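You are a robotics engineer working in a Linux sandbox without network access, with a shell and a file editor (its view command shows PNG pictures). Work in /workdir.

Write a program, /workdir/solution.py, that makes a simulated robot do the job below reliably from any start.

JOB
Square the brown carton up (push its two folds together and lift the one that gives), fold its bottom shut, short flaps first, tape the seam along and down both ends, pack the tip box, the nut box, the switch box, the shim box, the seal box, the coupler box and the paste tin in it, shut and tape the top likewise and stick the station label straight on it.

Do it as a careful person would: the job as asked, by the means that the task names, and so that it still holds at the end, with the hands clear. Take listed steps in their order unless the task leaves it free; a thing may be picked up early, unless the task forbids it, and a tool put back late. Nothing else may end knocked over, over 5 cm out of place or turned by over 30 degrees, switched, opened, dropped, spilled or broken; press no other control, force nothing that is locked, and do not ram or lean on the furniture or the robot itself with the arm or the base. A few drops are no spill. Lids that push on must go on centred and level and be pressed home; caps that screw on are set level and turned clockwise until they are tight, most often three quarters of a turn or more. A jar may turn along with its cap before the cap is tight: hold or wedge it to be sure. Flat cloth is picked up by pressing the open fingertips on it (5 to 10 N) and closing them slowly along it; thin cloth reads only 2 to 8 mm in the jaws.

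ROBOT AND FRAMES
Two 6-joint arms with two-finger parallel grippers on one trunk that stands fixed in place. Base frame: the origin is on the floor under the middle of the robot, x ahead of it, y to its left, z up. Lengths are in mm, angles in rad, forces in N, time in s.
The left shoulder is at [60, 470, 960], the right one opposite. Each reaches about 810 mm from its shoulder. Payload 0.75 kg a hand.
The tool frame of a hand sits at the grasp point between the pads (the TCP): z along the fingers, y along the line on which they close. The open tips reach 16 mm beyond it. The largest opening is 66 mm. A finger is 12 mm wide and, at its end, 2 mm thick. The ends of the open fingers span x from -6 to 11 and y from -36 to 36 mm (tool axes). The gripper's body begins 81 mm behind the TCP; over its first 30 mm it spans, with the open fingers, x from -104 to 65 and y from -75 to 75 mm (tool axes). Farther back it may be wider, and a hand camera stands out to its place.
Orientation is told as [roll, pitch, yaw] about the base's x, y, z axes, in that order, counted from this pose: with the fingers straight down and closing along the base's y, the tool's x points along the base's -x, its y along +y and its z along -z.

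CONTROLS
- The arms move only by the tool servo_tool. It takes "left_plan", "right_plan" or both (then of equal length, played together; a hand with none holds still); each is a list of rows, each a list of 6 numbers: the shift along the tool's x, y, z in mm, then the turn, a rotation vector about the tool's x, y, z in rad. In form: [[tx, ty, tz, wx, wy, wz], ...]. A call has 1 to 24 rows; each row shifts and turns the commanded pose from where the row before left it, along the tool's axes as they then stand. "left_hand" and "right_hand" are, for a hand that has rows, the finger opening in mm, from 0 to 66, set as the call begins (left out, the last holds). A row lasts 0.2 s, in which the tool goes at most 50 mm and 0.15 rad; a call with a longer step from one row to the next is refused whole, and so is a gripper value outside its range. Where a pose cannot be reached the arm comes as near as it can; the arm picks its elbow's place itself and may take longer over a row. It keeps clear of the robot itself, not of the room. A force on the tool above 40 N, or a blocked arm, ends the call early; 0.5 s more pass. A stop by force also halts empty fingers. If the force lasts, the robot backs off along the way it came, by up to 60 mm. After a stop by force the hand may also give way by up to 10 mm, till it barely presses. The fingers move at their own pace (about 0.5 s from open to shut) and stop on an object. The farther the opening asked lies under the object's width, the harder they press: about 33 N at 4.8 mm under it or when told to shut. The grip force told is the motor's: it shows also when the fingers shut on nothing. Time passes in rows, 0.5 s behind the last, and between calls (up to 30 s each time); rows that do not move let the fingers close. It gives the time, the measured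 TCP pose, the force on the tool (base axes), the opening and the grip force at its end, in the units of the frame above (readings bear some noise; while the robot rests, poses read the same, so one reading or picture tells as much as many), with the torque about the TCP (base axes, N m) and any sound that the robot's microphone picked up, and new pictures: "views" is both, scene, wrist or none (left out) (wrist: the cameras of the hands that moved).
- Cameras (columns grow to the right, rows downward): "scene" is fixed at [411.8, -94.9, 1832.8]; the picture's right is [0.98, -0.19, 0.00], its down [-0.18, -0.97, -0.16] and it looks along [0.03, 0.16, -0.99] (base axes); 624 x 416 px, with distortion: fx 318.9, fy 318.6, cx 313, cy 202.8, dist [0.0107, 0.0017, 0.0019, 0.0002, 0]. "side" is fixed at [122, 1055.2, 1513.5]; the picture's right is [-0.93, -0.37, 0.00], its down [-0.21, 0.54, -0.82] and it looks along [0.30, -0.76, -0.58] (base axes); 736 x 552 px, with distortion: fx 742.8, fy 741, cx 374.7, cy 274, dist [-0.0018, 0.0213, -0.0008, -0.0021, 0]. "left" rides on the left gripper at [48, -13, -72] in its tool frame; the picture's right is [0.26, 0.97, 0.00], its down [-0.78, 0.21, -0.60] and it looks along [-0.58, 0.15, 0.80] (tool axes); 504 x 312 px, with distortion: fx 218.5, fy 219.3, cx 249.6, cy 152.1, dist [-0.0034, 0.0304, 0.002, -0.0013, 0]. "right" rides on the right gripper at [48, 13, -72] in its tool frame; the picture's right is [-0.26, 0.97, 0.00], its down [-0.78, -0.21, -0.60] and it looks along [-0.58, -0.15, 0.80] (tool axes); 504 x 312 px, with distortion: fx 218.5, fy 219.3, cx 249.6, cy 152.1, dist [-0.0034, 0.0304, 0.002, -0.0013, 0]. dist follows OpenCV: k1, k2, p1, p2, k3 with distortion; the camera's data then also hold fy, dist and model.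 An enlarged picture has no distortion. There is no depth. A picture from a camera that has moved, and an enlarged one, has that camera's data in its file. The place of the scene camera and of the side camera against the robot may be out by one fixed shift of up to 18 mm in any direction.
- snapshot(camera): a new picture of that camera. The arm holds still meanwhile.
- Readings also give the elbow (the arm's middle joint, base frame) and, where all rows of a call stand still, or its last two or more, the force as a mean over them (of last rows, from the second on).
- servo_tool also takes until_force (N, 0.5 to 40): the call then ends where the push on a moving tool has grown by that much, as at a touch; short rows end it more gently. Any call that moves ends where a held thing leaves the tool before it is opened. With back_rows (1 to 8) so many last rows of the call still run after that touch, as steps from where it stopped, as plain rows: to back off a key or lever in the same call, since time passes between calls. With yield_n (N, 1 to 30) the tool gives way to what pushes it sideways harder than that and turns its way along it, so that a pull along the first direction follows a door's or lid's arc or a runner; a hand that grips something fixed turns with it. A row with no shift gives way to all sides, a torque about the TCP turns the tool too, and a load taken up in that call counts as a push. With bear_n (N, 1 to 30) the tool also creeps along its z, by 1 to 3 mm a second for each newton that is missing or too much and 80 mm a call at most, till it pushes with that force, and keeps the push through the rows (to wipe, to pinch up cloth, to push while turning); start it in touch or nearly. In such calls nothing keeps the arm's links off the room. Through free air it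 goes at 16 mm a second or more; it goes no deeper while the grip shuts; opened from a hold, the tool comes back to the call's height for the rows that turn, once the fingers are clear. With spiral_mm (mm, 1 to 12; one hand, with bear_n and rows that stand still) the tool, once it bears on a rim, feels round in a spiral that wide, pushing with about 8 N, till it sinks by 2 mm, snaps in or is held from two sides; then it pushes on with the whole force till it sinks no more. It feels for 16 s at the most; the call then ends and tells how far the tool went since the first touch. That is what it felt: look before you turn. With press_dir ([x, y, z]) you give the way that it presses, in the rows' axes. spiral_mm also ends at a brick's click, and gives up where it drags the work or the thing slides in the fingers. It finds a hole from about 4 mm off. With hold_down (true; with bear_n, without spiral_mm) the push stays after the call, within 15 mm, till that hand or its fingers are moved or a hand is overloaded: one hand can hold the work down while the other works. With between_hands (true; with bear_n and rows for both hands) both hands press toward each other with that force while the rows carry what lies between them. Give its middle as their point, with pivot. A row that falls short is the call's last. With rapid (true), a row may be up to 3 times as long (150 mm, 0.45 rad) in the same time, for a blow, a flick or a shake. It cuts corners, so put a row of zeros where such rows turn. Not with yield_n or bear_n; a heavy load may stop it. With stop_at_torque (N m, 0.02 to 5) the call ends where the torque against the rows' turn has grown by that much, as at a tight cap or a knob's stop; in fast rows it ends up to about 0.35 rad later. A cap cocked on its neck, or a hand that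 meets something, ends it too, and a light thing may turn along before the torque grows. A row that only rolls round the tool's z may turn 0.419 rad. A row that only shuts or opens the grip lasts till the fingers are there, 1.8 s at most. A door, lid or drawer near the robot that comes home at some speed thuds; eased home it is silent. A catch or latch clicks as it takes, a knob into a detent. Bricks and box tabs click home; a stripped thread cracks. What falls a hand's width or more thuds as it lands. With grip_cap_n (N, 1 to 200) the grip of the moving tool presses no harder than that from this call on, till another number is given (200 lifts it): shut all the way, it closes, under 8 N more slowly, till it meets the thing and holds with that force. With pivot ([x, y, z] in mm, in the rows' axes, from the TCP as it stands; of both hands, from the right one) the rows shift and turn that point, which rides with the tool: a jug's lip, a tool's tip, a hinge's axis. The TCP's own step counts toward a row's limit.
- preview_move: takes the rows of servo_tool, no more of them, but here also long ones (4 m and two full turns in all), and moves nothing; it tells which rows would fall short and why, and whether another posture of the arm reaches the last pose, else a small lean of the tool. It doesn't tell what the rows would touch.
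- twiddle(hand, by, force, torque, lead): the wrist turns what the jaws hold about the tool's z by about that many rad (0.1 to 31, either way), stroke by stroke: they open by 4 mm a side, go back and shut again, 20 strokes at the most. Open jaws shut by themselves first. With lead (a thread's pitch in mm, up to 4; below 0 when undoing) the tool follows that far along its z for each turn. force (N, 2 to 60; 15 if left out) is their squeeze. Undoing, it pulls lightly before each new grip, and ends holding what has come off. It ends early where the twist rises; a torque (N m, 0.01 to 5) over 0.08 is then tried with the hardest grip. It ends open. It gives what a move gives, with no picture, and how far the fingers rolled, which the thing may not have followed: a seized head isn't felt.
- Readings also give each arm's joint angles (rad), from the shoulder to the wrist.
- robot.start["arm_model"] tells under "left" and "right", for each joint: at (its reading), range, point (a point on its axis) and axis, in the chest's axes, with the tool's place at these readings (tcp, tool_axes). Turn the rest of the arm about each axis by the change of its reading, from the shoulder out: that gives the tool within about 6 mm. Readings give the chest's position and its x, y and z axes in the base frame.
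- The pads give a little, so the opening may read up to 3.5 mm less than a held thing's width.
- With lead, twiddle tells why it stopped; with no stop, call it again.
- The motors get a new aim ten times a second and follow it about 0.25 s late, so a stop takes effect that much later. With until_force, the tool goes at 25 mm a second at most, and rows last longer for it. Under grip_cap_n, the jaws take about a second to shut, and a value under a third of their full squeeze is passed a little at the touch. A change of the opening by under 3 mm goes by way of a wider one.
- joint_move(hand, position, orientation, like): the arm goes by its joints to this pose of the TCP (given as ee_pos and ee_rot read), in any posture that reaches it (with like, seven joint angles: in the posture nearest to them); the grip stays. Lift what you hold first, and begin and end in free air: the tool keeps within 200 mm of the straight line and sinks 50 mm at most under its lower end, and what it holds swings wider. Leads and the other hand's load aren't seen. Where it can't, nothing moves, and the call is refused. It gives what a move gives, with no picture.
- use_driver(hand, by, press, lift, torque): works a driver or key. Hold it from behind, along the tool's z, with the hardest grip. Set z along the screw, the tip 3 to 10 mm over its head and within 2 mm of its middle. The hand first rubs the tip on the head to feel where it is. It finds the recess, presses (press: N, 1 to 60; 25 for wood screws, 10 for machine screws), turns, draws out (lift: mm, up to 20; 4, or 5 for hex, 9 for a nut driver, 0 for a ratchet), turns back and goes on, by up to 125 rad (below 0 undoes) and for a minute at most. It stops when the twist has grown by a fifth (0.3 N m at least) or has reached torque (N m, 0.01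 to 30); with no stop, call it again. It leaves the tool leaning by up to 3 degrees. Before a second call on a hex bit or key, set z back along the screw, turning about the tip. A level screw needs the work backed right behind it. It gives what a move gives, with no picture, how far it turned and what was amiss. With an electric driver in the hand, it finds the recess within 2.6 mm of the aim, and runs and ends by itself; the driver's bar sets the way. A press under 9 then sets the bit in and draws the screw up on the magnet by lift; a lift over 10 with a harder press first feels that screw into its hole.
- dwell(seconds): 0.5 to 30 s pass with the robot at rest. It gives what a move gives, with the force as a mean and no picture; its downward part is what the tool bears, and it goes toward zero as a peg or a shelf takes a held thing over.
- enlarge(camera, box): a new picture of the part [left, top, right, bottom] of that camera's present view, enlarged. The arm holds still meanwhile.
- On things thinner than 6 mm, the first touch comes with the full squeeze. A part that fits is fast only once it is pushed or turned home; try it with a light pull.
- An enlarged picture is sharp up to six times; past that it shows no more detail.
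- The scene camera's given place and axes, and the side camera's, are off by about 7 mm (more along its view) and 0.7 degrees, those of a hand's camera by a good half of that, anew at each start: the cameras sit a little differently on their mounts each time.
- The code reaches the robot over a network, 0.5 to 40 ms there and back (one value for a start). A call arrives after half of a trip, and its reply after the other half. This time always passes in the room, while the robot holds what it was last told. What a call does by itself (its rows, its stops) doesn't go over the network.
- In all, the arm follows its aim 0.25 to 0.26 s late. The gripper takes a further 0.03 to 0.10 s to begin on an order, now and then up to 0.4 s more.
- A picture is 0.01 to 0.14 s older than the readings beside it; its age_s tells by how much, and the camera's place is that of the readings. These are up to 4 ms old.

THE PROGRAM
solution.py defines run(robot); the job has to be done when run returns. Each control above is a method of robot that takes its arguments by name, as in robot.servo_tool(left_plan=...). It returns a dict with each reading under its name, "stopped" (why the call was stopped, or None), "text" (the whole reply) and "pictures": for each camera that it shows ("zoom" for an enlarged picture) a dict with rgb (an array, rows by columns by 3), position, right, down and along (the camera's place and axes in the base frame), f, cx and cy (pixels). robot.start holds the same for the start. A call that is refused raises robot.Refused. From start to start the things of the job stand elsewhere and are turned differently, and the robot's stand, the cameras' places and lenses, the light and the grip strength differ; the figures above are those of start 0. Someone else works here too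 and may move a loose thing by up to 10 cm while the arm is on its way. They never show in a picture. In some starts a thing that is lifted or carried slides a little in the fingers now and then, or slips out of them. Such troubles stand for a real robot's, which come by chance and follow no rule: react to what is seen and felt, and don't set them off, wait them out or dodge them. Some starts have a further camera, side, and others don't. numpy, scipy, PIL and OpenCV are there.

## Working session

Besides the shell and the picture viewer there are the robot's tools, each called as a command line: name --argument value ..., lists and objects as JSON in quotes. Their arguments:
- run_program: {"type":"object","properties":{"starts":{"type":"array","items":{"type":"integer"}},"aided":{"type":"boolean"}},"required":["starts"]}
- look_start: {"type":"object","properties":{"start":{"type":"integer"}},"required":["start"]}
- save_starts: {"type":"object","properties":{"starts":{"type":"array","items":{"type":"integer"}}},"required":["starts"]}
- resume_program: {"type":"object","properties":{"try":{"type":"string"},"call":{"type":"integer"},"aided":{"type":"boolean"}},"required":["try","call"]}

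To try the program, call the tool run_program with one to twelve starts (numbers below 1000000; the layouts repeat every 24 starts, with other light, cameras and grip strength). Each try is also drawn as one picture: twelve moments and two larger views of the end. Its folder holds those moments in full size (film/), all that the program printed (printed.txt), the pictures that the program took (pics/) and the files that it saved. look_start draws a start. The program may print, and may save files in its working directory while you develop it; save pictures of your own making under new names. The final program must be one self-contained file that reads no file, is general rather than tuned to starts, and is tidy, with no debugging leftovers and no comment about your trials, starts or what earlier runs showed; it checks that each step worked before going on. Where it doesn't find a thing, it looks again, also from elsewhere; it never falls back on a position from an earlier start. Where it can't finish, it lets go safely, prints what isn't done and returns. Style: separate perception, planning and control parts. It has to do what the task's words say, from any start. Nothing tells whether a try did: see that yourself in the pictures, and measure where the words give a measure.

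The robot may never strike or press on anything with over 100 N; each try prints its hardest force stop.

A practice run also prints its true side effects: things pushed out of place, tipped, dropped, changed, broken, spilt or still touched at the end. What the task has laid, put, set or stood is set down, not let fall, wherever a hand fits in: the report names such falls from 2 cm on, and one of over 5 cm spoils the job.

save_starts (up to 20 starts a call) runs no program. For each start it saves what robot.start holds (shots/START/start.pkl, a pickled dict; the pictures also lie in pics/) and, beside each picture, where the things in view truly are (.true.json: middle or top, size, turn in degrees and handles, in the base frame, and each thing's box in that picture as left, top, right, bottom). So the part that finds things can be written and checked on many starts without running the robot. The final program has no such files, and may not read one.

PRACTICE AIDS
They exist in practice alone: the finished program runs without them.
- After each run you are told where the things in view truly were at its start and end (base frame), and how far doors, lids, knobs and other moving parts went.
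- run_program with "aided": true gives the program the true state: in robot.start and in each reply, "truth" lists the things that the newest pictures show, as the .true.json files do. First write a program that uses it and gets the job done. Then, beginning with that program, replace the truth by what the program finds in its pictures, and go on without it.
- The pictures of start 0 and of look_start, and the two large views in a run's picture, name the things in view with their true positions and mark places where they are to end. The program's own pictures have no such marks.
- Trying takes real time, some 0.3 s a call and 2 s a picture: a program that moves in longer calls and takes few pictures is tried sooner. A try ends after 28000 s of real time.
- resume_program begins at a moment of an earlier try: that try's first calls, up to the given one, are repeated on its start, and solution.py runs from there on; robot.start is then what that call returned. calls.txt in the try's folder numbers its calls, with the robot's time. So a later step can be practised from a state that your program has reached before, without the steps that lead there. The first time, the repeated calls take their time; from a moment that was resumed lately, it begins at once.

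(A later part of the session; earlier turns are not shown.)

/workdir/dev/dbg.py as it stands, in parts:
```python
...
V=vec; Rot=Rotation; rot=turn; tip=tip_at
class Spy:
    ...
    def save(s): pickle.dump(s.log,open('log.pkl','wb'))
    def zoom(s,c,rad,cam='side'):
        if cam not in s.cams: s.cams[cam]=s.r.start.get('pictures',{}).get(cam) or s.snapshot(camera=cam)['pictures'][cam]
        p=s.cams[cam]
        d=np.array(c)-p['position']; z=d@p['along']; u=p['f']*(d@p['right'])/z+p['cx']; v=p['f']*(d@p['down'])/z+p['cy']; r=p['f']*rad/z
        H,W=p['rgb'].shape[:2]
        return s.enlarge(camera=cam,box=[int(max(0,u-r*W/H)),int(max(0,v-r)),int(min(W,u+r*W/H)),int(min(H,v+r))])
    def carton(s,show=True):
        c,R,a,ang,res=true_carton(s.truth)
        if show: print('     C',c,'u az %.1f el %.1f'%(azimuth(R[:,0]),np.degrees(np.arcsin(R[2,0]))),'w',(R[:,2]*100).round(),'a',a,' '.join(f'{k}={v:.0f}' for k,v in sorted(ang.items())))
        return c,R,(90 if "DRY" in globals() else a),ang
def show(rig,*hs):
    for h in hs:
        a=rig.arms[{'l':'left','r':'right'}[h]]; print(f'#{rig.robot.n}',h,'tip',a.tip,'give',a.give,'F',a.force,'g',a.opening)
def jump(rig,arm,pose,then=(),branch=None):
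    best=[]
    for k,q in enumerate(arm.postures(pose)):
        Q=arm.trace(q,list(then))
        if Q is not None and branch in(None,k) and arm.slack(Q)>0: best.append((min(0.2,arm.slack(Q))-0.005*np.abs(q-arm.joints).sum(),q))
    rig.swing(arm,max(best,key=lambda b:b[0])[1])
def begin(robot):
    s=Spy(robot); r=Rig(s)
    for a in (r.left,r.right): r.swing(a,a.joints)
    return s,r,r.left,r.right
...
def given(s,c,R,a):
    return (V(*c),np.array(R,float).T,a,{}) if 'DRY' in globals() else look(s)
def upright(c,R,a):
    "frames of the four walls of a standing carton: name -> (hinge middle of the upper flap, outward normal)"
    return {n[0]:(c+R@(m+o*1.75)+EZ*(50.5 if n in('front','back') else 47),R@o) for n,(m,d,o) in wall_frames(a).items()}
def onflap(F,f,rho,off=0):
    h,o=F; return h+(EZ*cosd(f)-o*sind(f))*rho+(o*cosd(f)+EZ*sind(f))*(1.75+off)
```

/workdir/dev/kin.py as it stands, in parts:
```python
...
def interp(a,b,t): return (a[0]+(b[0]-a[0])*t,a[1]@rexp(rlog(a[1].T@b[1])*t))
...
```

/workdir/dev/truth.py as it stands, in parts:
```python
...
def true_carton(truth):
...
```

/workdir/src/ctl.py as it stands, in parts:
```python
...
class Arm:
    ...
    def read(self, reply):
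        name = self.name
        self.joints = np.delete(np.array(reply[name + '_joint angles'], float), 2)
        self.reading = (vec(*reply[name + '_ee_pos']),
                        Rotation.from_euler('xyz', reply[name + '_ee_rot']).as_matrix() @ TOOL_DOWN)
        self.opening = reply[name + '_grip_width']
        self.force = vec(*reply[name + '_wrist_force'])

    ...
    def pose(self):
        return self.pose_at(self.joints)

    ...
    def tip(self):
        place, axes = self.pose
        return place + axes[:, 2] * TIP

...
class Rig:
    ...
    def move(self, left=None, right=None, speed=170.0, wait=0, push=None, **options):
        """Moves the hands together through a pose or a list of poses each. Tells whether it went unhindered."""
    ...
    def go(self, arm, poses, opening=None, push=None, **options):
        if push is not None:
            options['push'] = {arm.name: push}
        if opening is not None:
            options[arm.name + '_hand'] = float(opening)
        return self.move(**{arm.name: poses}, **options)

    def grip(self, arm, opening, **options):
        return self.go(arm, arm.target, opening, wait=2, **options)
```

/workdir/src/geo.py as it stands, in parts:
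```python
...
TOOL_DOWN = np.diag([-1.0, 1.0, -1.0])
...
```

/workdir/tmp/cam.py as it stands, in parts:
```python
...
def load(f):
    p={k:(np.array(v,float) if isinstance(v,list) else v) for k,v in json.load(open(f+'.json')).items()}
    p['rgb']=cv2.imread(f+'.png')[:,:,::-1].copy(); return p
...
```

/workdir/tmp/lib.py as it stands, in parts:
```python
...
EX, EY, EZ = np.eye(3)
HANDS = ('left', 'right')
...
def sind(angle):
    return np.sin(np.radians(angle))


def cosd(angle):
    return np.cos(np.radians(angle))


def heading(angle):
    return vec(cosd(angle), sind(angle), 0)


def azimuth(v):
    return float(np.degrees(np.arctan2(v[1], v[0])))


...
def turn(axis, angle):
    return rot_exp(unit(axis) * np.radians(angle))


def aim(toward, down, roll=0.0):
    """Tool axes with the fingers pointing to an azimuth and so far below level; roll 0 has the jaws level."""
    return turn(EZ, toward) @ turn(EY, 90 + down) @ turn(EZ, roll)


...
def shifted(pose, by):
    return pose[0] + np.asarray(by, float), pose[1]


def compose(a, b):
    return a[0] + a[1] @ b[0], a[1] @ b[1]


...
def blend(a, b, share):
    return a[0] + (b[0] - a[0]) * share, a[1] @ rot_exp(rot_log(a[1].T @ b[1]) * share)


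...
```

```bash
cd /workdir
cat > dev/e22.py <<'EOF'
def hold(C,a,k,pitch,off=0,w=-10):
    n=V(k*sind(a),k*cosd(a),0); t=V(0,0,k); z=-n; R=np.column_stack([np.cross(t,z),t,z])
    if R[1,0]>0: R=R@turn(EZ,180)
    return compose(C,tip(V(k*120,0,w)+n*(3.5+off+5.5*sind(abs(pitch))),R@turn(EY,pitch)))
def run(robot):
    s,r,L,Rr=begin(robot); c,R,a,_=given(s,(420,22,876),[EY,EX,-EZ],88)
    C=(c,R); end=(V(410,-30,875),turn(EZ,48)@R); path=[shifted(C,EZ*12),shifted(blend(C,end,.5),EZ*12),shifted(end,EZ*12),end]
    both=lambda Cs,off=0: dict(left=[hold(C,a,1,20,off) for C in Cs],right=[hold(C,a,-1,-35,off) for C in Cs])
    P=both([C],20)
    for h in HANDS: jump(r,r.arms[h],shifted(both([C],50)[h][0],EZ*110),P[h]+both(path)[h])
    r.move(**P,left_hand=50,right_hand=50)
    r.move(**both([C]),speed=50)
    for K in [C]+path: r.move(**both([K]),push=dict(left=-K[1][:,0]*5,right=K[1][:,0]*5))
    r.move(**both([end,end],0),push=dict(left=V(0,0,0),right=V(0,0,0)),speed=50)
    r.move(**both([end,shifted(end,EZ*200)],25))
    c,R,a,_=given(s,end[0],end[1].T,88); F=upright(c,R,a); u=R[:,0]
    RL=aim(azimuth(-u),42); o=F['b'][1]
    def lp(f,rho=66,off=3): return tip(onflap(F['b'],f,rho,off)+u*np.interp(f,[40,80],[0,55])+o*np.interp(f,[0,45],[8,0]),RL)
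    def rp(f,off=3): return tip(onflap(F['f'],f,66,off)-u*np.interp(f,[40,80],[0,35]),aim(azimuth(-F['f'][1])+25,np.interp(f,[0,90],[25,40])))
    fs=[0,15,30,45,60,75,88]
    jump(r,L,shifted(lp(0,off=20),EZ*90),[lp(f) for f in fs]); jump(r,Rr,shifted(rp(0,30),EZ*80),[rp(f) for f in fs])
    r.move(left=lp(0,off=20),right=rp(0,20),left_hand=0,right_hand=0)
    r.move(left=lp(0),right=rp(0),speed=50)
    r.move(left=[lp(f) for f in fs[2:5]],right=[rp(f) for f in fs[2:5]],speed=70,push=dict(left=-o*1.5-EZ*1.5,right=o*1.5-EZ*1.5)); show(r,'l','r'); s.zoom([413,-20,900],200); s.carton()
    r.move(left=[lp(f) for f in fs[5:]],right=[rp(f) for f in fs[5:]],speed=70,push=dict(left=-EZ*5,right=-EZ*5)); show(r,'l','r'); s.zoom([413,-20,900],200); s.carton()
    r.move(left=lp(88,84),speed=40); show(r,'l'); s.carton()
    r.grip(L,50); show(r,'l'); s.zoom([413,-20,900],200); s.carton()
    r.move(left=[L.target]*2,right=[shifted(Rr.target,EZ*10),shifted(Rr.target,EZ*80-o*80)],push=dict(left=-EZ*9,right=0*EZ)); show(r,'l'); s.zoom([413,-20,900],200); s.carton()
    s.save()
EOF
./mx e22.py; ./dry runs/033_start13
```

```text
dry ok, t=38
```

resume_program --try "runs/033_start13" --call 55 --aided true

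```text
start 13: the program ran to its end; ended at 124 s after 29 calls; force stops 0; side effects: none; picture: runs/034_start13/film.png
truly, at the start (base frame, mm): brown carton middle [413.0, 105.0, 742.0], turned -90.0 degrees; tip box middle [298.0, 305.0, 756.0], turned -87.0 degrees; brown carton inside top [368.0, 105.0, 828.0], turned -90.0 degrees; nut box middle [298.0, 410.0, 758.0], turned -94.0 degrees; switch box middle [378.0, 305.0, 754.0], turned -92.0 degrees; shim box middle [378.0, 410.0, 751.0], turned -85.0 degrees; seal box middle [458.0, 305.0, 755.0], turned -88.0 degrees; coupler box middle [458.0, 410.0, 755.0], turned -93.0 degrees; paste tin middle [538.0, 330.0, 757.0], turned -90.0 degrees; station label middle [403.0, -445.0, 815.0], turned -90.0 degrees; brown carton back bottom flap middle [319.0, -65.0, 752.0], turned to 0.0 degrees (shut 90.0, open 0.0); brown carton front bottom flap middle [319.0, 105.0, 742.0], turned to 0.0 degrees (shut 90.0, open 0.0); brown carton left bottom flap middle [323.0, 140.0, 749.0], turned to 0.0 degrees (shut 90.0, open 0.0); brown carton back wall middle [413.0, -65.0, 752.0], turned to 178.0 degrees (shut 90.0, open 0.0); brown carton left wall middle [413.0, 140.0, 749.0], turned to 2.0 degrees (shut 90.0, open 0.0); brown carton back top flap middle [507.0, -65.0, 752.0], turned to 0.0 degrees (shut 90.0, open 0.0)
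truly, at the end (base frame, mm): brown carton middle [391.0, -167.0, 876.0], turned -16.0 degrees; tip box middle [298.0, 305.0, 756.0], turned -87.0 degrees; brown carton inside top [416.0, -83.0, 921.0], turned -16.0 degrees; nut box middle [298.0, 410.0, 758.0], turned -94.0 degrees; switch box middle [378.0, 305.0, 754.0], turned -92.0 degrees; shim box middle [378.0, 410.0, 751.0], turned -85.0 degrees; seal box middle [458.0, 305.0, 755.0], turned -88.0 degrees; coupler box middle [458.0, 410.0, 755.0], turned -93.0 degrees; paste tin middle [538.0, 330.0, 757.0], turned -90.0 degrees; station label middle [403.0, -445.0, 815.0], turned -90.0 degrees; brown carton front bottom flap middle [392.0, -166.0, 970.0], turned to 1.2 degrees (shut 90.0, open 0.0); brown carton back bottom flap middle [445.0, -2.0, 970.0], turned to 1.2 degrees (shut 90.0, open 0.0); brown carton left bottom flap middle [341.0, -63.0, 935.0], turned to 73.7 degrees (shut 90.0, open 0.0); brown carton back wall middle [445.0, -2.0, 876.0], turned to 92.0 degrees (shut 90.0, open 0.0); brown carton right bottom flap middle [496.0, -105.0, 937.0], turned to 71.7 degrees (shut 90.0, open 0.0); brown carton left wall middle [301.0, -50.0, 876.0], turned to 88.0 degrees (shut 90.0, open 0.0)
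truly, parts that move: brown carton back bottom flap turns from 90 (shut) to 0 (open) degrees: 0 at the start, -4 to 8.1 on the way, 1.2 at the end; brown carton front bottom flap turns from 90 (shut) to 0 (open) degrees: 0 at the start, -3.5 to 7.4 on the way, 1.2 at the end; brown carton left bottom flap turns from 90 (shut) to 0 (open) degrees: 0 at the start, 0 to 141.9 on the way, 73.7 at the end; brown carton back wall turns from 90 (shut) to 0 (open) degrees: 178 at the start, 87.5 to 178 on the way, 92 at the end; brown carton left wall turns from 90 (shut) to 0 (open) degrees: 2 at the start, 2 to 92.6 on the way, 88 at the end; brown carton back top flap turns from 90 (shut) to 0 (open) degrees: 0 at the start, 0 to 0 on the way, 0 at the end; brown carton right bottom flap turns from 90 (shut) to 0 (open) degrees: -0 at the start, -0 to 137.1 on the way, 71.7 at the end; brown carton right wall turns from 90 (shut) to 0 (open) degrees: 83 at the start, 83 to 92.6 on the way, 90 at the end
     C [420.   21.9 876.2] u az 91.4 el 0.0 w [   0.    0. -100.] a 87.7 bb=-2 fb=-1 lb=74 rb=72
     C [439.7  -4.  876.2] u az 127.8 el -0.0 w [   0.   -0. -100.] a 92.5 bb=-2 fb=-1 lb=74 rb=72
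  !! 20 ['stopped in row 7 (left hand): the arm was blocked (hand on something outside); the commanded pose is now the measured one']
#20 l tip [533.4  95.4 997.6] give [0. 0. 0.] F [-6.3  4.9 -1.5] g 0.0
#20 r tip [412.5 -44.2 992.1] give [0. 0. 0.] F [4.7 3.7 0.7] g 0.0
     C [465.5  21.7 876.3] u az 140.8 el -0.0 w [   0.   -0. -100.] a 89.5 bb=6 fb=7 lb=74 rb=72
  !! 23 ['stopped in row 10 (left hand): the arm was blocked (hand on something outside); the commanded pose is now the measured one']
#23 l tip [507.8 112.6 994.7] give [0. 0. 0.] F [-5.9  6.4 -0.6] g 0.0
#23 r tip [437.1 -45.1 979.7] give [0. 0. 0.] F [5.6 4.  0.2] g 0.0
     C [466.4  35.8 876.2] u az 157.5 el 0.1 w [  -0.    0. -100.] a 89.8 bb=7 fb=7 lb=74 rb=72
  !! 25 ['stopped in row 13 (left hand): the arm was blocked (hand on something outside); the commanded pose is now the measured one']
#25 l tip [496.6 115.2 976.8] give [0. 0. 0.] F [-2.7  3.2 -2.1] g 0.0
     C [467.   28.6 876.2] u az 163.7 el 0.0 w [  -0.    0. -100.] a 89.3 bb=6 fb=6 lb=74 rb=72
#26 l tip [507.8 127.7 978.7] give [10.9 12.2  1.9] F [-1.4  6.5 -1.1] g 48.8
     C [467.1  25.8 877.8] u az 165.3 el -0.1 w [   0.    1. -100.] a 90.0 bb=8 fb=7 lb=74 rb=72
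#28 l tip [494.7 111.4 978.9] give [-1.9 -3.8  2.1] F [-3.6  3.6 -2.8] g 49.4
     C [418.2 -84.2 876.2] u az 163.9 el -0.0 w [   0.   -0. -100.] a 88.0 bb=1 fb=1 lb=74 rb=72
```

```bash
cd /workdir; ./sh '*zoom'
```

```text
23:40
runs/034_start13
```

View /workdir/tmp/a.png

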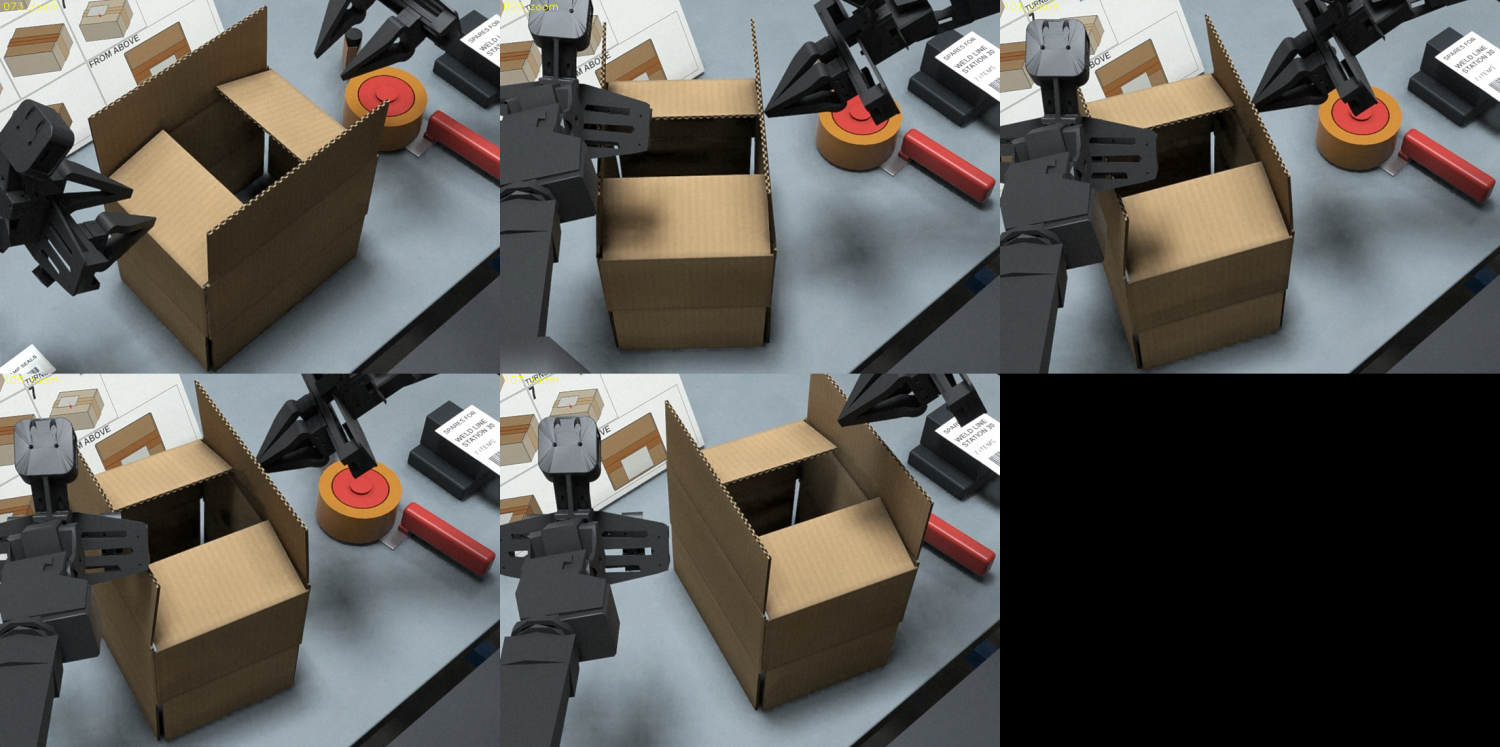

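```bash
cd /workdir
cat > lg <<'EOF'
#!/usr/bin/env python3
import sys,glob,os
exec(''.join(open(f).read() for f in('src/geo.py','src/ctl.py','dev/dbg.py','dev/truth.py')))
run=sys.argv[3] if len(sys.argv)>3 else max(glob.glob('runs/*'),key=os.path.getmtime)
for i,e in list(enumerate(pickle.load(open(run+'/log.pkl','rb'))))[int(sys.argv[1]):int(sys.argv[2])]:
    if 't' not in e: continue
    k=true_carton(e.get('truth',[])); tp=lambda h:e[h+'_ee_pos']+(Rotation.from_euler('xyz',e[h+'_ee_rot']).as_matrix()@TOOL_DOWN)[:,2]*16
    print(i,tp('left').round(),tp('right').round(),*([k[0].round(),'az %.0f'%azimuth(k[1][:,0]),(k[1][:,2]*100).round(),round(k[2])] if k else []))
EOF
chmod +x lg; ./lg 4 16
```

```text
4 [416. 196. 991.] [ 418. -101.  985.] [462.  39. 876.] az 76 [   0.   -0. -100.] 88
5 [416. 197. 991.] [ 423. -155.  983.] [462.  39. 876.] az 76 [  -0.    0. -100.] 88
6 [421. 168. 890.] [ 423. -125.  884.] [465.  26. 876.] az 78 [   0.   -0. -100.] 89
7 [421. 152. 886.] [ 428. -110.  884.] [470.  16. 876.] az 80 [  -0.    0. -100.] 92
8 [422. 151. 886.] [ 428. -110.  884.] [471.  15. 876.] az 80 [   0.   -0. -100.] 92
9 [420. 152. 898.] [ 425. -109.  894.] [468.  16. 884.] az 81 [  -8.    0. -100.] 92
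10 [361. 111. 898.] [ 470. -121.  895.] [455.   8. 884.] az 105 [  -8.   -3. -100.] 93
11 [313.  51. 899.] [ 505. -113.  897.] [437.  -5. 885.] az 129 [ -8.  -6. -99.] 93
12 [313.  51. 885.] [ 506. -113.  886.] [439.  -5. 878.] az 128 [  -1.    1. -100.] 93
13 [314.  51. 885.] [ 507. -113.  886.] [439.  -4. 878.] az 128 [  -1.    1. -100.] 93
14 [ 295.   68. 1084.] [ 525. -130. 1085.] [440.  -4. 876.] az 128 [   0.   -0. -100.] 92
```

```bash
cd /workdir; cat >> dev/dbg.py <<'EOF'
def high(arm,pose,z=1090):
    w=pose[0]-pose[1][:,2]*200+EZ*(z-pose[0][2])-arm.shoulder; d=np.hypot(*w[:2]); m=min(d,np.sqrt(560**2-w[2]**2))
    return shifted(pose,V(*(w[:2]*(m/d-1)),z-pose[0][2]))
def via(r,arm,poses,z=1090,opening=None):
    r.go(arm,high(arm,arm.target,z)); h=high(arm,poses[0],z); jump(r,arm,h,poses); r.go(arm,poses[0],opening)
def hold(C,a,k,pitch,off=0,w=-10):
    n=V(k*sind(a),k*cosd(a),0); t=V(0,0,k); z=-n; R=np.column_stack([np.cross(t,z),t,z])
    if R[1,0]>0: R=R@turn(EZ,180)
    return compose(C,tip(V(k*120,0,w)+n*(3.5+off+5.5*sind(abs(pitch))),R@turn(EY,pitch)))
EOF
cat > dev/e22.py <<'EOF'
def run(robot):
    s,r,L,Rr=begin(robot); c,R,a,_=given(s,(420,22,876),[EY,EX,-EZ],88)
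    C=(c,R); end=(V(410,-30,875),turn(EZ,45)@R); path=[shifted(C,EZ*12),shifted(blend(C,end,.5),EZ*12),shifted(end,EZ*12),end]
    both=lambda Cs,off=0: dict(left=[hold(C,a,1,20,off) for C in Cs],right=[hold(C,a,-1,-33,off) for C in Cs])
    P=both([C],20)
    for h in HANDS: via(r,r.arms[h],[shifted(both([C],50)[h][0],EZ*110)]+P[h]+both(path)[h])
    r.move(**P,left_hand=50,right_hand=50)
    r.move(**both([C]),speed=50)
    for K in [C]+path: r.move(**both([K]),push=dict(left=-K[1][:,0]*5,right=K[1][:,0]*5))
    r.move(**both([end,end],0),push=dict(left=V(0,0,0),right=V(0,0,0)),speed=50)
    r.move(**both([end,shifted(end,EZ*200)],25))
    c,R,a,_=given(s,end[0],end[1].T,88); F=upright(c,R,a); u=R[:,0]; h,o=F['b']
    RH=aim(azimuth(o),72); hp=lambda z: tip(c+o*15+EZ*(47+z),RH)
    RL=aim(azimuth(-u),35)
    def lp(f,up=0): return tip(onflap(F['b'],f,np.interp(f,[0,55],[78,72]),np.interp(f,[0,55,90],[9,3,4.5]))+u*55+EZ*up,RL)
    via(r,L,[lp(0,20)]+[lp(f) for f in (0,45,90)],opening=0); via(r,Rr,[hp(100),hp(0)],opening=66)
    r.go(Rr,hp(12),speed=80); r.go(Rr,hp(-14),speed=40); show(r,'r'); s.zoom([413,-20,900],200); s.carton()
    r.go(L,lp(0),speed=40,push=-EZ*4); show(r,'l'); s.carton()
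    r.go(L,[lp(f) for f in (15,30,40)],speed=60,push=-EZ*4-o); show(r,'l','r'); s.zoom([413,-20,900],200); s.carton()
    r.go(Rr,[hp(20),shifted(hp(110),-o*40)],40); s.carton()
    r.go(L,[lp(f) for f in (55,70,88)],speed=60,push=-EZ*7); show(r,'l'); s.zoom([413,-20,900],200); c,R,a,_=given(s,end[0],end[1].T,88); G=upright(c,R,a)
    def rp(f,off=3): return tip(onflap(G['f'],f,66,off)-u*np.interp(f,[0,60],[-20,25]),aim(azimuth(o)+20,np.interp(f,[0,90],[25,40])))
    r.go(Rr,[shifted(rp(0,30),EZ*60),rp(0,20)],0)
    r.go(Rr,[rp(f) for f in (0,15,30,45)],speed=70,push=o*1.5); show(r,'r'); s.carton()
    r.go(Rr,[rp(f) for f in (60,75,90)],speed=70,push=-EZ*5); show(r,'r'); s.carton()
    r.move(left=shifted(lp(89),-o*12),speed=40); show(r,'l'); s.carton()
    r.grip(L,50); show(r,'l'); s.zoom([413,-20,900],200); s.carton()
    r.move(left=[L.target]*2,right=[shifted(Rr.target,EZ*10),shifted(Rr.target,EZ*80-o*80)],push=dict(left=-EZ*10,right=0*EZ)); show(r,'l'); s.zoom([413,-20,900],200); s.carton()
    s.save()
EOF
./mx e22.py; ./dry runs/033_start13; sed -i 's#| grep -v /000_)#| grep -v /000_ | tail -n ${3:-6})#' sh
```

```text
FAST JOINT right [ 304.8 -112.1 1062.4] [-0.  -0.   0.1  0.7 -0.  -0.7]
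dry ok, t=61
```

resume_program --try "runs/033_start13" --call 55 --aided true

```text
start 13: the program ran to its end; ended at 144 s after 44 calls; force stops 0; side effects: spares back bottom is still touched; spares front bottom is still touched; picture: runs/035_start13/film.png
truly, at the start (base frame, mm): brown carton middle [413.0, 105.0, 742.0], turned -90.0 degrees; tip box middle [298.0, 305.0, 756.0], turned -87.0 degrees; brown carton inside top [368.0, 105.0, 828.0], turned -90.0 degrees; nut box middle [298.0, 410.0, 758.0], turned -94.0 degrees; switch box middle [378.0, 305.0, 754.0], turned -92.0 degrees; shim box middle [378.0, 410.0, 751.0], turned -85.0 degrees; seal box middle [458.0, 305.0, 755.0], turned -88.0 degrees; coupler box middle [458.0, 410.0, 755.0], turned -93.0 degrees; paste tin middle [538.0, 330.0, 757.0], turned -90.0 degrees; station label middle [403.0, -445.0, 815.0], turned -90.0 degrees; brown carton back bottom flap middle [319.0, -65.0, 752.0], turned to 0.0 degrees (shut 90.0, open 0.0); brown carton front bottom flap middle [319.0, 105.0, 742.0], turned to 0.0 degrees (shut 90.0, open 0.0); brown carton left bottom flap middle [323.0, 140.0, 749.0], turned to 0.0 degrees (shut 90.0, open 0.0); brown carton back wall middle [413.0, -65.0, 752.0], turned to 178.0 degrees (shut 90.0, open 0.0); brown carton left wall middle [413.0, 140.0, 749.0], turned to 2.0 degrees (shut 90.0, open 0.0); brown carton back top flap middle [507.0, -65.0, 752.0], turned to 0.0 degrees (shut 90.0, open 0.0)
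truly, at the end (base frame, mm): brown carton middle [366.0, -199.0, 904.0], turned -10.0 degrees; tip box middle [298.0, 305.0, 756.0], turned -87.0 degrees; brown carton inside top [382.0, -108.0, 933.0], turned -10.0 degrees; nut box middle [298.0, 410.0, 758.0], turned -94.0 degrees; switch box middle [378.0, 305.0, 754.0], turned -92.0 degrees; shim box middle [378.0, 410.0, 751.0], turned -85.0 degrees; seal box middle [458.0, 305.0, 755.0], turned -88.0 degrees; coupler box middle [458.0, 410.0, 755.0], turned -93.0 degrees; paste tin middle [538.0, 330.0, 757.0], turned -90.0 degrees; station label middle [403.0, -445.0, 815.0], turned -90.0 degrees; brown carton front bottom flap middle [369.0, -182.0, 996.0], turned to 1.7 degrees (shut 90.0, open 0.0); brown carton back bottom flap middle [396.0, -23.0, 968.0], turned to 10.5 degrees (shut 90.0, open 0.0); brown carton back wall middle [395.0, -30.0, 875.0], turned to 90.1 degrees (shut 90.0, open 0.0); brown carton left bottom flap middle [303.0, -92.0, 945.0], turned to 76.9 degrees (shut 90.0, open 0.0); brown carton left wall middle [260.0, -94.0, 889.0], turned to 89.9 degrees (shut 90.0, open 0.0); brown carton right bottom flap middle [461.0, -119.0, 945.0], turned to 76.9 degrees (shut 90.0, open 0.0)
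truly, parts that move: brown carton back bottom flap turns from 90 (shut) to 0 (open) degrees: 0 at the start, -1.5 to 36 on the way, 10.5 at the end; brown carton front bottom flap turns from 90 (shut) to 0 (open) degrees: 0 at the start, -1.4 to 10.6 on the way, 1.7 at the end; brown carton left bottom flap turns from 90 (shut) to 0 (open) degrees: 0 at the start, 0 to 99.5 on the way, 76.9 at the end; brown carton back wall turns from 90 (shut) to 0 (open) degrees: 178 at the start, 90.1 to 178 on the way, 90.1 at the end; brown carton left wall turns from 90 (shut) to 0 (open) degrees: 2 at the start, 2 to 89.9 on the way, 89.9 at the end; brown carton back top flap turns from 90 (shut) to 0 (open) degrees: 0 at the start, 0 to 7.9 on the way, 7.9 at the end; brown carton right bottom flap turns from 90 (shut) to 0 (open) degrees: 72.2 at the start, 72 to 105.5 on the way, 76.9 at the end; brown carton right wall turns from 90 (shut) to 0 (open) degrees: 87.7 at the start, 87.4 to 89.4 on the way, 89.4 at the end
     C [420.   21.9 876.2] u az 91.4 el 0.0 w [   0.    0. -100.] a 87.7 bb=-2 fb=-1 lb=74 rb=72
     C [406.6 -31.7 876.3] u az 135.5 el -0.0 w [   0.    0. -100.] a 87.4 bb=-1 fb=-1 lb=74 rb=72
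#27 r tip [416.1 -20.9 907. ] give [-1.   0.1 -2.3] F [1.9 0.9 2.7] g 63.8
     C [409.4 -33.  883.6] u az 135.6 el -3.6 w [   4.   -5. -100.] a 87.7 bb=-1 fb=-1 lb=99 rb=106
#30 l tip [ 443.3   75.1 1008.4] give [4.8 1.4 3.3] F [2.  0.3 6.4] g 0.0
     C [410.2 -34.3 882.1] u az 135.4 el -2.8 w [   3.   -4. -100.] a 87.7 bb=4 fb=-1 lb=100 rb=105
#31 l tip [407.1  38.8 989.5] give [5.8 3.  2.1] F [1.4 1.3 6.2] g 0.0
#31 r tip [416.7 -22.6 903.6] give [-0.4 -1.5 -5.6] F [-0.8 -0.4  0.2] g 62.7
     C [408.9 -34.1 877.2] u az 139.6 el -0.4 w [   1.   -0. -100.] a 89.4 bb=36 fb=-1 lb=99 rb=102
     C [401.1 -42.5 876.3] u az 142.2 el -0.0 w [   0.    0. -100.] a 89.1 bb=31 fb=-1 lb=84 rb=86
#34 l tip [380.7  16.  932.1] give [ 0.2  1.2 -3.3] F [ 1.1 -0.4  2.3] g 0.0
     C [382.  -84.6 876.2] u az 155.5 el 0.0 w [  -0.    0. -100.] a 88.8 bb=14 fb=-1 lb=76 rb=84
#38 r tip [ 382.5 -138.2  989.8] give [ 9.8 -5.3 12.7] F [ -9.2 -14.7   9.9] g 0.0
     C [421.6 -65.2 876.1] u az 165.0 el -0.0 w [  -0.   -0. -100.] a 89.9 bb=10 bt=8 fb=11 lb=76 rb=77
#39 r tip [ 414.5 -142.   947.7] give [ 23.8 -21.6  15.8] F [ -7.4 -20.9  16.7] g 0.0
     C [438.4 -54.9 876. ] u az 171.2 el -0.0 w [   0.   -0. -100.] a 89.9 bb=10 fb=10 lb=77 rb=77
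#40 l tip [410.3  42.  927.4] give [37.4 34.6 -6.5] F [-6.6 26.2  8.9] g 0.0
     C [438.7 -55.3 876.1] u az 171.3 el 0.0 w [  -0.   -0. -100.] a 89.9 bb=10 fb=10 lb=77 rb=77
#41 l tip [424.4  54.3 927.9] give [51.1 46.5 -6.1] F [-3.4 29.6  8.5] g 47.1
     C [442.1 -61.4 876.1] u az 173.3 el 0.0 w [  -0.    0. -100.] a 89.9 bb=10 fb=11 lb=77 rb=77
#43 l tip [371.2  10.5 926.5] give [-0.8  4.1 -7.5] F [-3.7  5.5  2.4] g 50.4
     C [ 380.6 -114.7  889.3] u az 170.5 el -0.1 w [ -3. -16. -99.] a 89.9 bb=10 fb=2 lb=77 rb=77
```

```bash
cd /workdir; ./sh '*zoom'
```

```text
23:43
runs/035_start13
```

View /workdir/tmp/a.png

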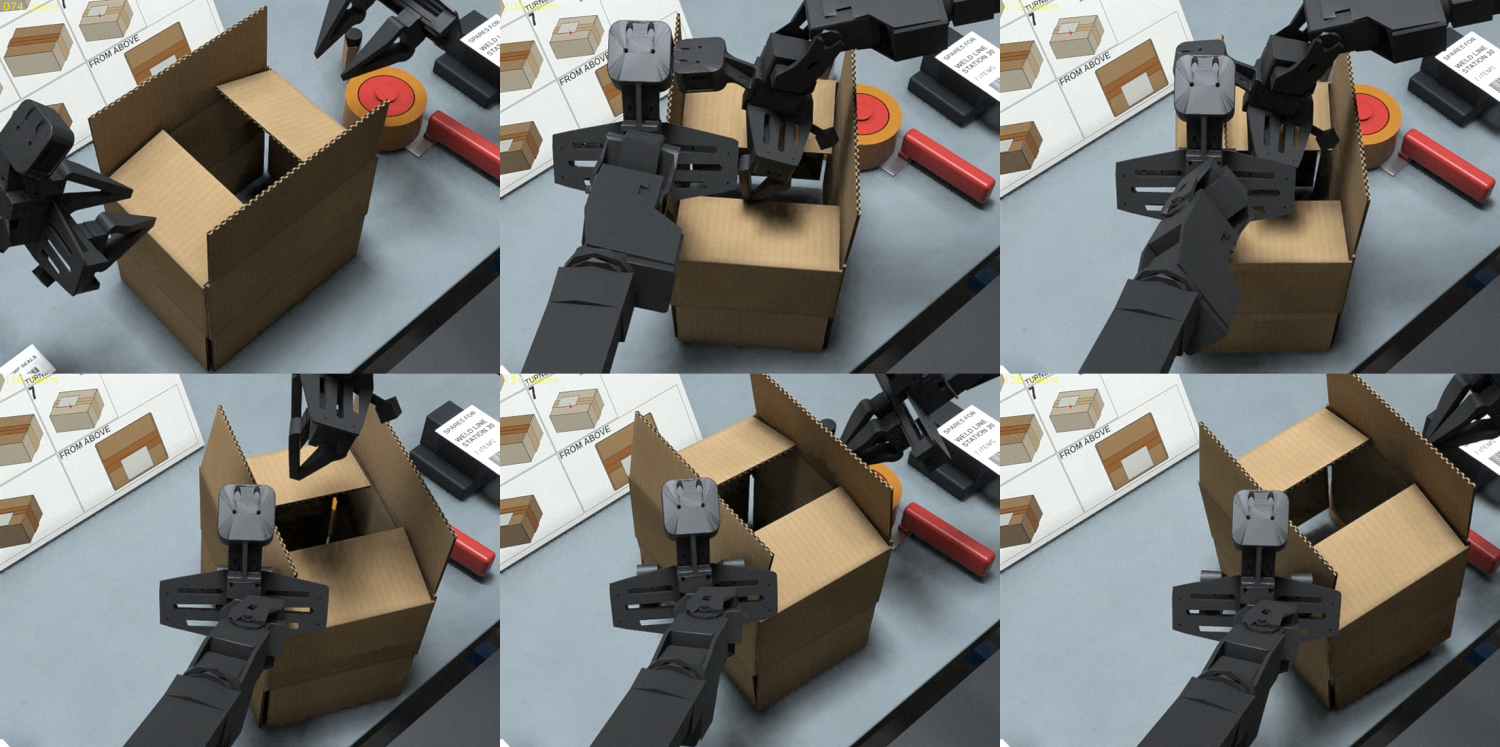

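```bash
cd /workdir; sed -n '70,78p' runs/035_start13/calls.txt; cat > dev/e23.py <<'EOF'
def run(robot):
    s,r,L,Rr=begin(robot); g=lambda: given(s,(407,-32,876),[heading(135),heading(45),-EZ],88)
    c,R,a,_=g(); F=upright(c,R,a); u=R[:,0]; h,o=F['b']
    RH=aim(azimuth(o),72); hp=lambda z: tip(c+o*12+EZ*(47+z),RH)
    def pin(f,back=0): return tip(onflap(F['b'],f,60,-1.75)+u*(95+back),turn(np.cross(o,EZ),f)@aim(azimuth(-u),15))
    via(r,L,[pin(0,45)]+[pin(f) for f in (0,45,70)],opening=30); via(r,Rr,[hp(100),hp(0)],opening=66)
    r.go(L,pin(0)); r.grip(L,0); show(r,'l'); s.carton()
    r.go(Rr,hp(30),speed=80); r.go(Rr,hp(-4),speed=40); show(r,'r'); s.carton()
    r.go(L,[pin(f) for f in (15,30,40)],speed=80); show(r,'l','r'); s.zoom([413,-20,900],200); s.carton()
    r.go(Rr,[hp(20),shifted(hp(110),-o*40)],40); s.carton()
    r.go(L,[pin(f) for f in (55,70)],speed=80,push=-EZ*2); show(r,'l'); s.zoom([413,-20,900],200); c,R,a,_=g(); G=upright(c,R,a)
    def rp(f,off=3): return tip(onflap(G['f'],f,66,off)-u*np.interp(f,[0,60],[-20,25]),aim(azimuth(o)+20,np.interp(f,[0,90],[25,40])))
    r.go(Rr,[shifted(rp(0,30),EZ*60),rp(0,20)],0)
    r.go(Rr,[rp(f) for f in (0,15,30,45)],speed=70,push=o*1.5); show(r,'r'); s.carton()
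    r.go(Rr,[rp(f) for f in (60,75,90)],speed=70,push=-EZ*8); show(r,'r'); s.zoom([413,-20,900],200); s.carton()
    r.go(L,[pin(55),pin(40)],push=0*EZ); r.grip(L,24); r.go(L,pin(40,45)); c,R,a,_=g(); F=upright(c,R,a); u=R[:,0]
    def lp(f,off=4): return tip(onflap(F['b'],f,70,off)+u*60,aim(azimuth(-u),42))
    r.go(L,[shifted(lp(20,20),u*80),lp(20,20)],0)
    r.go(L,[lp(f) for f in (35,50,70,89)],speed=70,push=-EZ*4); show(r,'l'); s.carton()
    r.move(left=shifted(lp(89),-o*17),speed=40); show(r,'l'); s.carton()
    r.grip(L,50); show(r,'l'); s.zoom([413,-20,900],200); s.carton()
    r.move(left=[L.target]*2,right=[shifted(Rr.target,EZ*10),shifted(Rr.target,EZ*80-o*80)],push=dict(left=-EZ*10,right=0*EZ)); show(r,'l'); s.zoom([413,-20,900],200); s.carton()
    s.save()
EOF
./mx e23.py; ./dry runs/033_start13
```

```text
70 104.6 s servo_tool
71 105.7 s servo_tool
72 106.9 s servo_tool
73 109.6 s servo_tool
74 109.7 s snapshot
75 110.6 s servo_tool
76 114.5 s joint_move
77 116.0 s servo_tool
78 117.0 s servo_tool
FAST JOINT right [ 301.8 -114.1 1063.2] [-0.  -0.   0.1  0.7 -0.  -0.7]
dry ok, t=52
```

resume_program --try "runs/035_start13" --call 73 --aided true

```text
start 13: the program ran to its end; ended at 162 s after 35 calls; force stops 0; side effects: spares front bottom is still touched; spares back bottom is still touched; picture: runs/036_start13/film.png
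truly, at the start (base frame, mm): brown carton middle [413.0, 105.0, 742.0], turned -90.0 degrees; tip box middle [298.0, 305.0, 756.0], turned -87.0 degrees; brown carton inside top [368.0, 105.0, 828.0], turned -90.0 degrees; nut box middle [298.0, 410.0, 758.0], turned -94.0 degrees; switch box middle [378.0, 305.0, 754.0], turned -92.0 degrees; shim box middle [378.0, 410.0, 751.0], turned -85.0 degrees; seal box middle [458.0, 305.0, 755.0], turned -88.0 degrees; coupler box middle [458.0, 410.0, 755.0], turned -93.0 degrees; paste tin middle [538.0, 330.0, 757.0], turned -90.0 degrees; station label middle [403.0, -445.0, 815.0], turned -90.0 degrees; brown carton back bottom flap middle [319.0, -65.0, 752.0], turned to 0.0 degrees (shut 90.0, open 0.0); brown carton front bottom flap middle [319.0, 105.0, 742.0], turned to 0.0 degrees (shut 90.0, open 0.0); brown carton left bottom flap middle [323.0, 140.0, 749.0], turned to 0.0 degrees (shut 90.0, open 0.0); brown carton back wall middle [413.0, -65.0, 752.0], turned to 178.0 degrees (shut 90.0, open 0.0); brown carton left wall middle [413.0, 140.0, 749.0], turned to 2.0 degrees (shut 90.0, open 0.0); brown carton back top flap middle [507.0, -65.0, 752.0], turned to 0.0 degrees (shut 90.0, open 0.0)
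truly, at the end (base frame, mm): brown carton middle [361.0, -94.0, 876.0], turned -44.0 degrees; tip box middle [298.0, 305.0, 756.0], turned -87.0 degrees; brown carton inside top [422.0, -32.0, 921.0], turned -44.0 degrees; nut box middle [298.0, 410.0, 758.0], turned -94.0 degrees; switch box middle [378.0, 305.0, 754.0], turned -92.0 degrees; shim box middle [378.0, 410.0, 751.0], turned -85.0 degrees; seal box middle [458.0, 305.0, 755.0], turned -88.0 degrees; coupler box middle [458.0, 410.0, 755.0], turned -93.0 degrees; paste tin middle [538.0, 330.0, 757.0], turned -90.0 degrees; station label middle [403.0, -445.0, 815.0], turned -90.0 degrees; brown carton left bottom flap middle [364.0, 26.0, 923.0], turned to 89.6 degrees (shut 90.0, open 0.0); brown carton front bottom flap middle [391.0, -63.0, 928.0], turned to 88.2 degrees (shut 90.0, open 0.0); brown carton left wall middle [332.0, 55.0, 876.0], turned to 92.0 degrees (shut 90.0, open 0.0); brown carton back bottom flap middle [448.0, 4.0, 932.0], turned to 83.2 degrees (shut 90.0, open 0.0); brown carton back wall middle [478.0, 35.0, 876.0], turned to 88.0 degrees (shut 90.0, open 0.0); brown carton right bottom flap middle [475.0, -85.0, 923.0], turned to 89.7 degrees (shut 90.0, open 0.0)
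truly, parts that move: brown carton back bottom flap turns from 90 (shut) to 0 (open) degrees: 0 at the start, -1.5 to 87.9 on the way, 83.2 at the end; brown carton front bottom flap turns from 90 (shut) to 0 (open) degrees: 0 at the start, -1.4 to 90.3 on the way, 88.2 at the end; brown carton left bottom flap turns from 90 (shut) to 0 (open) degrees: 0 at the start, 0 to 90 on the way, 89.6 at the end; brown carton back wall turns from 90 (shut) to 0 (open) degrees: 178 at the start, 87.9 to 178 on the way, 88 at the end; brown carton left wall turns from 90 (shut) to 0 (open) degrees: 2 at the start, 2 to 92.1 on the way, 92 at the end; brown carton back top flap turns from 90 (shut) to 0 (open) degrees: 0 at the start, 0 to 0 on the way, 0 at the end; brown carton right bottom flap turns from 90 (shut) to 0 (open) degrees: 72.2 at the start, 72 to 90 on the way, 89.7 at the end; brown carton right wall turns from 90 (shut) to 0 (open) degrees: 87.7 at the start, 87.4 to 92.1 on the way, 92 at the end
     C [406.6 -31.7 876.3] u az 135.5 el -0.0 w [   0.    0. -100.] a 87.4 bb=-1 fb=-1 lb=74 rb=72
#11 l tip [404.7  94.  986.5] give [ 2.2 -0.2 -0.4] F [-3.9  4.8  0.4] g 2.5
     C [402.9 -36.7 876.3] u az 135.7 el -0.1 w [   0.   -0. -100.] a 87.7 bb=-1 fb=-1 lb=74 rb=72
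#13 r tip [415.1 -21.1 922.6] give [-0.1  1.9  3.2] F [1.5 1.2 6.8] g 60.4
     C [403.3 -36.3 876.2] u az 135.3 el 0.0 w [  -0.    0. -100.] a 87.8 bb=-1 fb=-1 lb=86 rb=88
#14 l tip [382.2  71.4 974.8] give [6.6 4.7 2. ] F [-1.9  7.4  4.3] g 2.7
#14 r tip [415.  -21.3 920.8] give [-0.2  1.7  1.5] F [-1.1 -1.8  5.5] g 60.2
     C [403.1 -36.5 876.2] u az 135.3 el 0.0 w [   0.    0. -100.] a 87.8 bb=35 fb=-1 lb=87 rb=89
     C [399.6 -40.3 878. ] u az 134.5 el -0.3 w [   1.    0. -100.] a 87.8 bb=35 fb=-1 lb=83 rb=88
#18 l tip [366.9  55.8 950. ] give [3.9 1.8 2.6] F [0.8 4.4 6.7] g 2.5
     C [400.1 -40.3 876.6] u az 134.5 el -0.2 w [   0.   -0. -100.] a 87.7 bb=66 fb=-1 lb=87 rb=89
#22 r tip [367.5 -70.2 984.7] give [-8.8  7.4  7.3] F [-9.5 -4.9  5.1] g 0.0
     C [415.  -36.9 876.3] u az 137.1 el -0.1 w [   0.   -0. -100.] a 91.6 bb=67 fb=30 lb=89 rb=88
#23 r tip [400.1 -68.8 934.9] give [-0.7  1.   2.9] F [-3.9 -3.2  9.7] g 0.0
     C [413.  -39.6 876.2] u az 136.8 el 0.0 w [   0.    0. -100.] a 92.1 bb=67 fb=90 lb=90 rb=90
     C [409.5 -40.6 876.2] u az 137.3 el -0.0 w [   0.   -0. -100.] a 92.1 bb=38 fb=90 lb=90 rb=90
#30 l tip [378.3  15.4 934.9] give [3.8 0.9 1.3] F [0.3 0.3 5.4] g 0.0
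     C [408.  -42.  876.2] u az 137.6 el -0.0 w [   0.   -0. -100.] a 92.1 bb=88 fb=90 lb=90 rb=90
#31 l tip [362.5   1.6 933.7] give [-0.  -0.8  0. ] F [-2.9  6.3  2.8] g 0.0
     C [408.  -41.7 876.2] u az 137.5 el -0.0 w [   0.    0. -100.] a 92.1 bb=85 fb=90 lb=90 rb=90
#32 l tip [356.8  -3.5 935.3] give [-5.7 -5.7  1.6] F [-0.2 -3.3  1.9] g 49.4
     C [419.1 -29.5 876.2] u az 136.1 el 0.0 w [   0.    0. -100.] a 92.0 bb=84 fb=90 lb=90 rb=90
#34 l tip [357.2  -3.3 935.6] give [-5.2 -5.5  2. ] F [-2.4  3.   4.3] g 49.2
     C [419.5 -29.6 876.1] u az 135.9 el -0.0 w [   0.    0. -100.] a 92.0 bb=83 fb=88 lb=90 rb=90
```

```bash
cd /workdir; ./sh '*zoom' 3 5
```

```text
23:46
runs/036_start13
```

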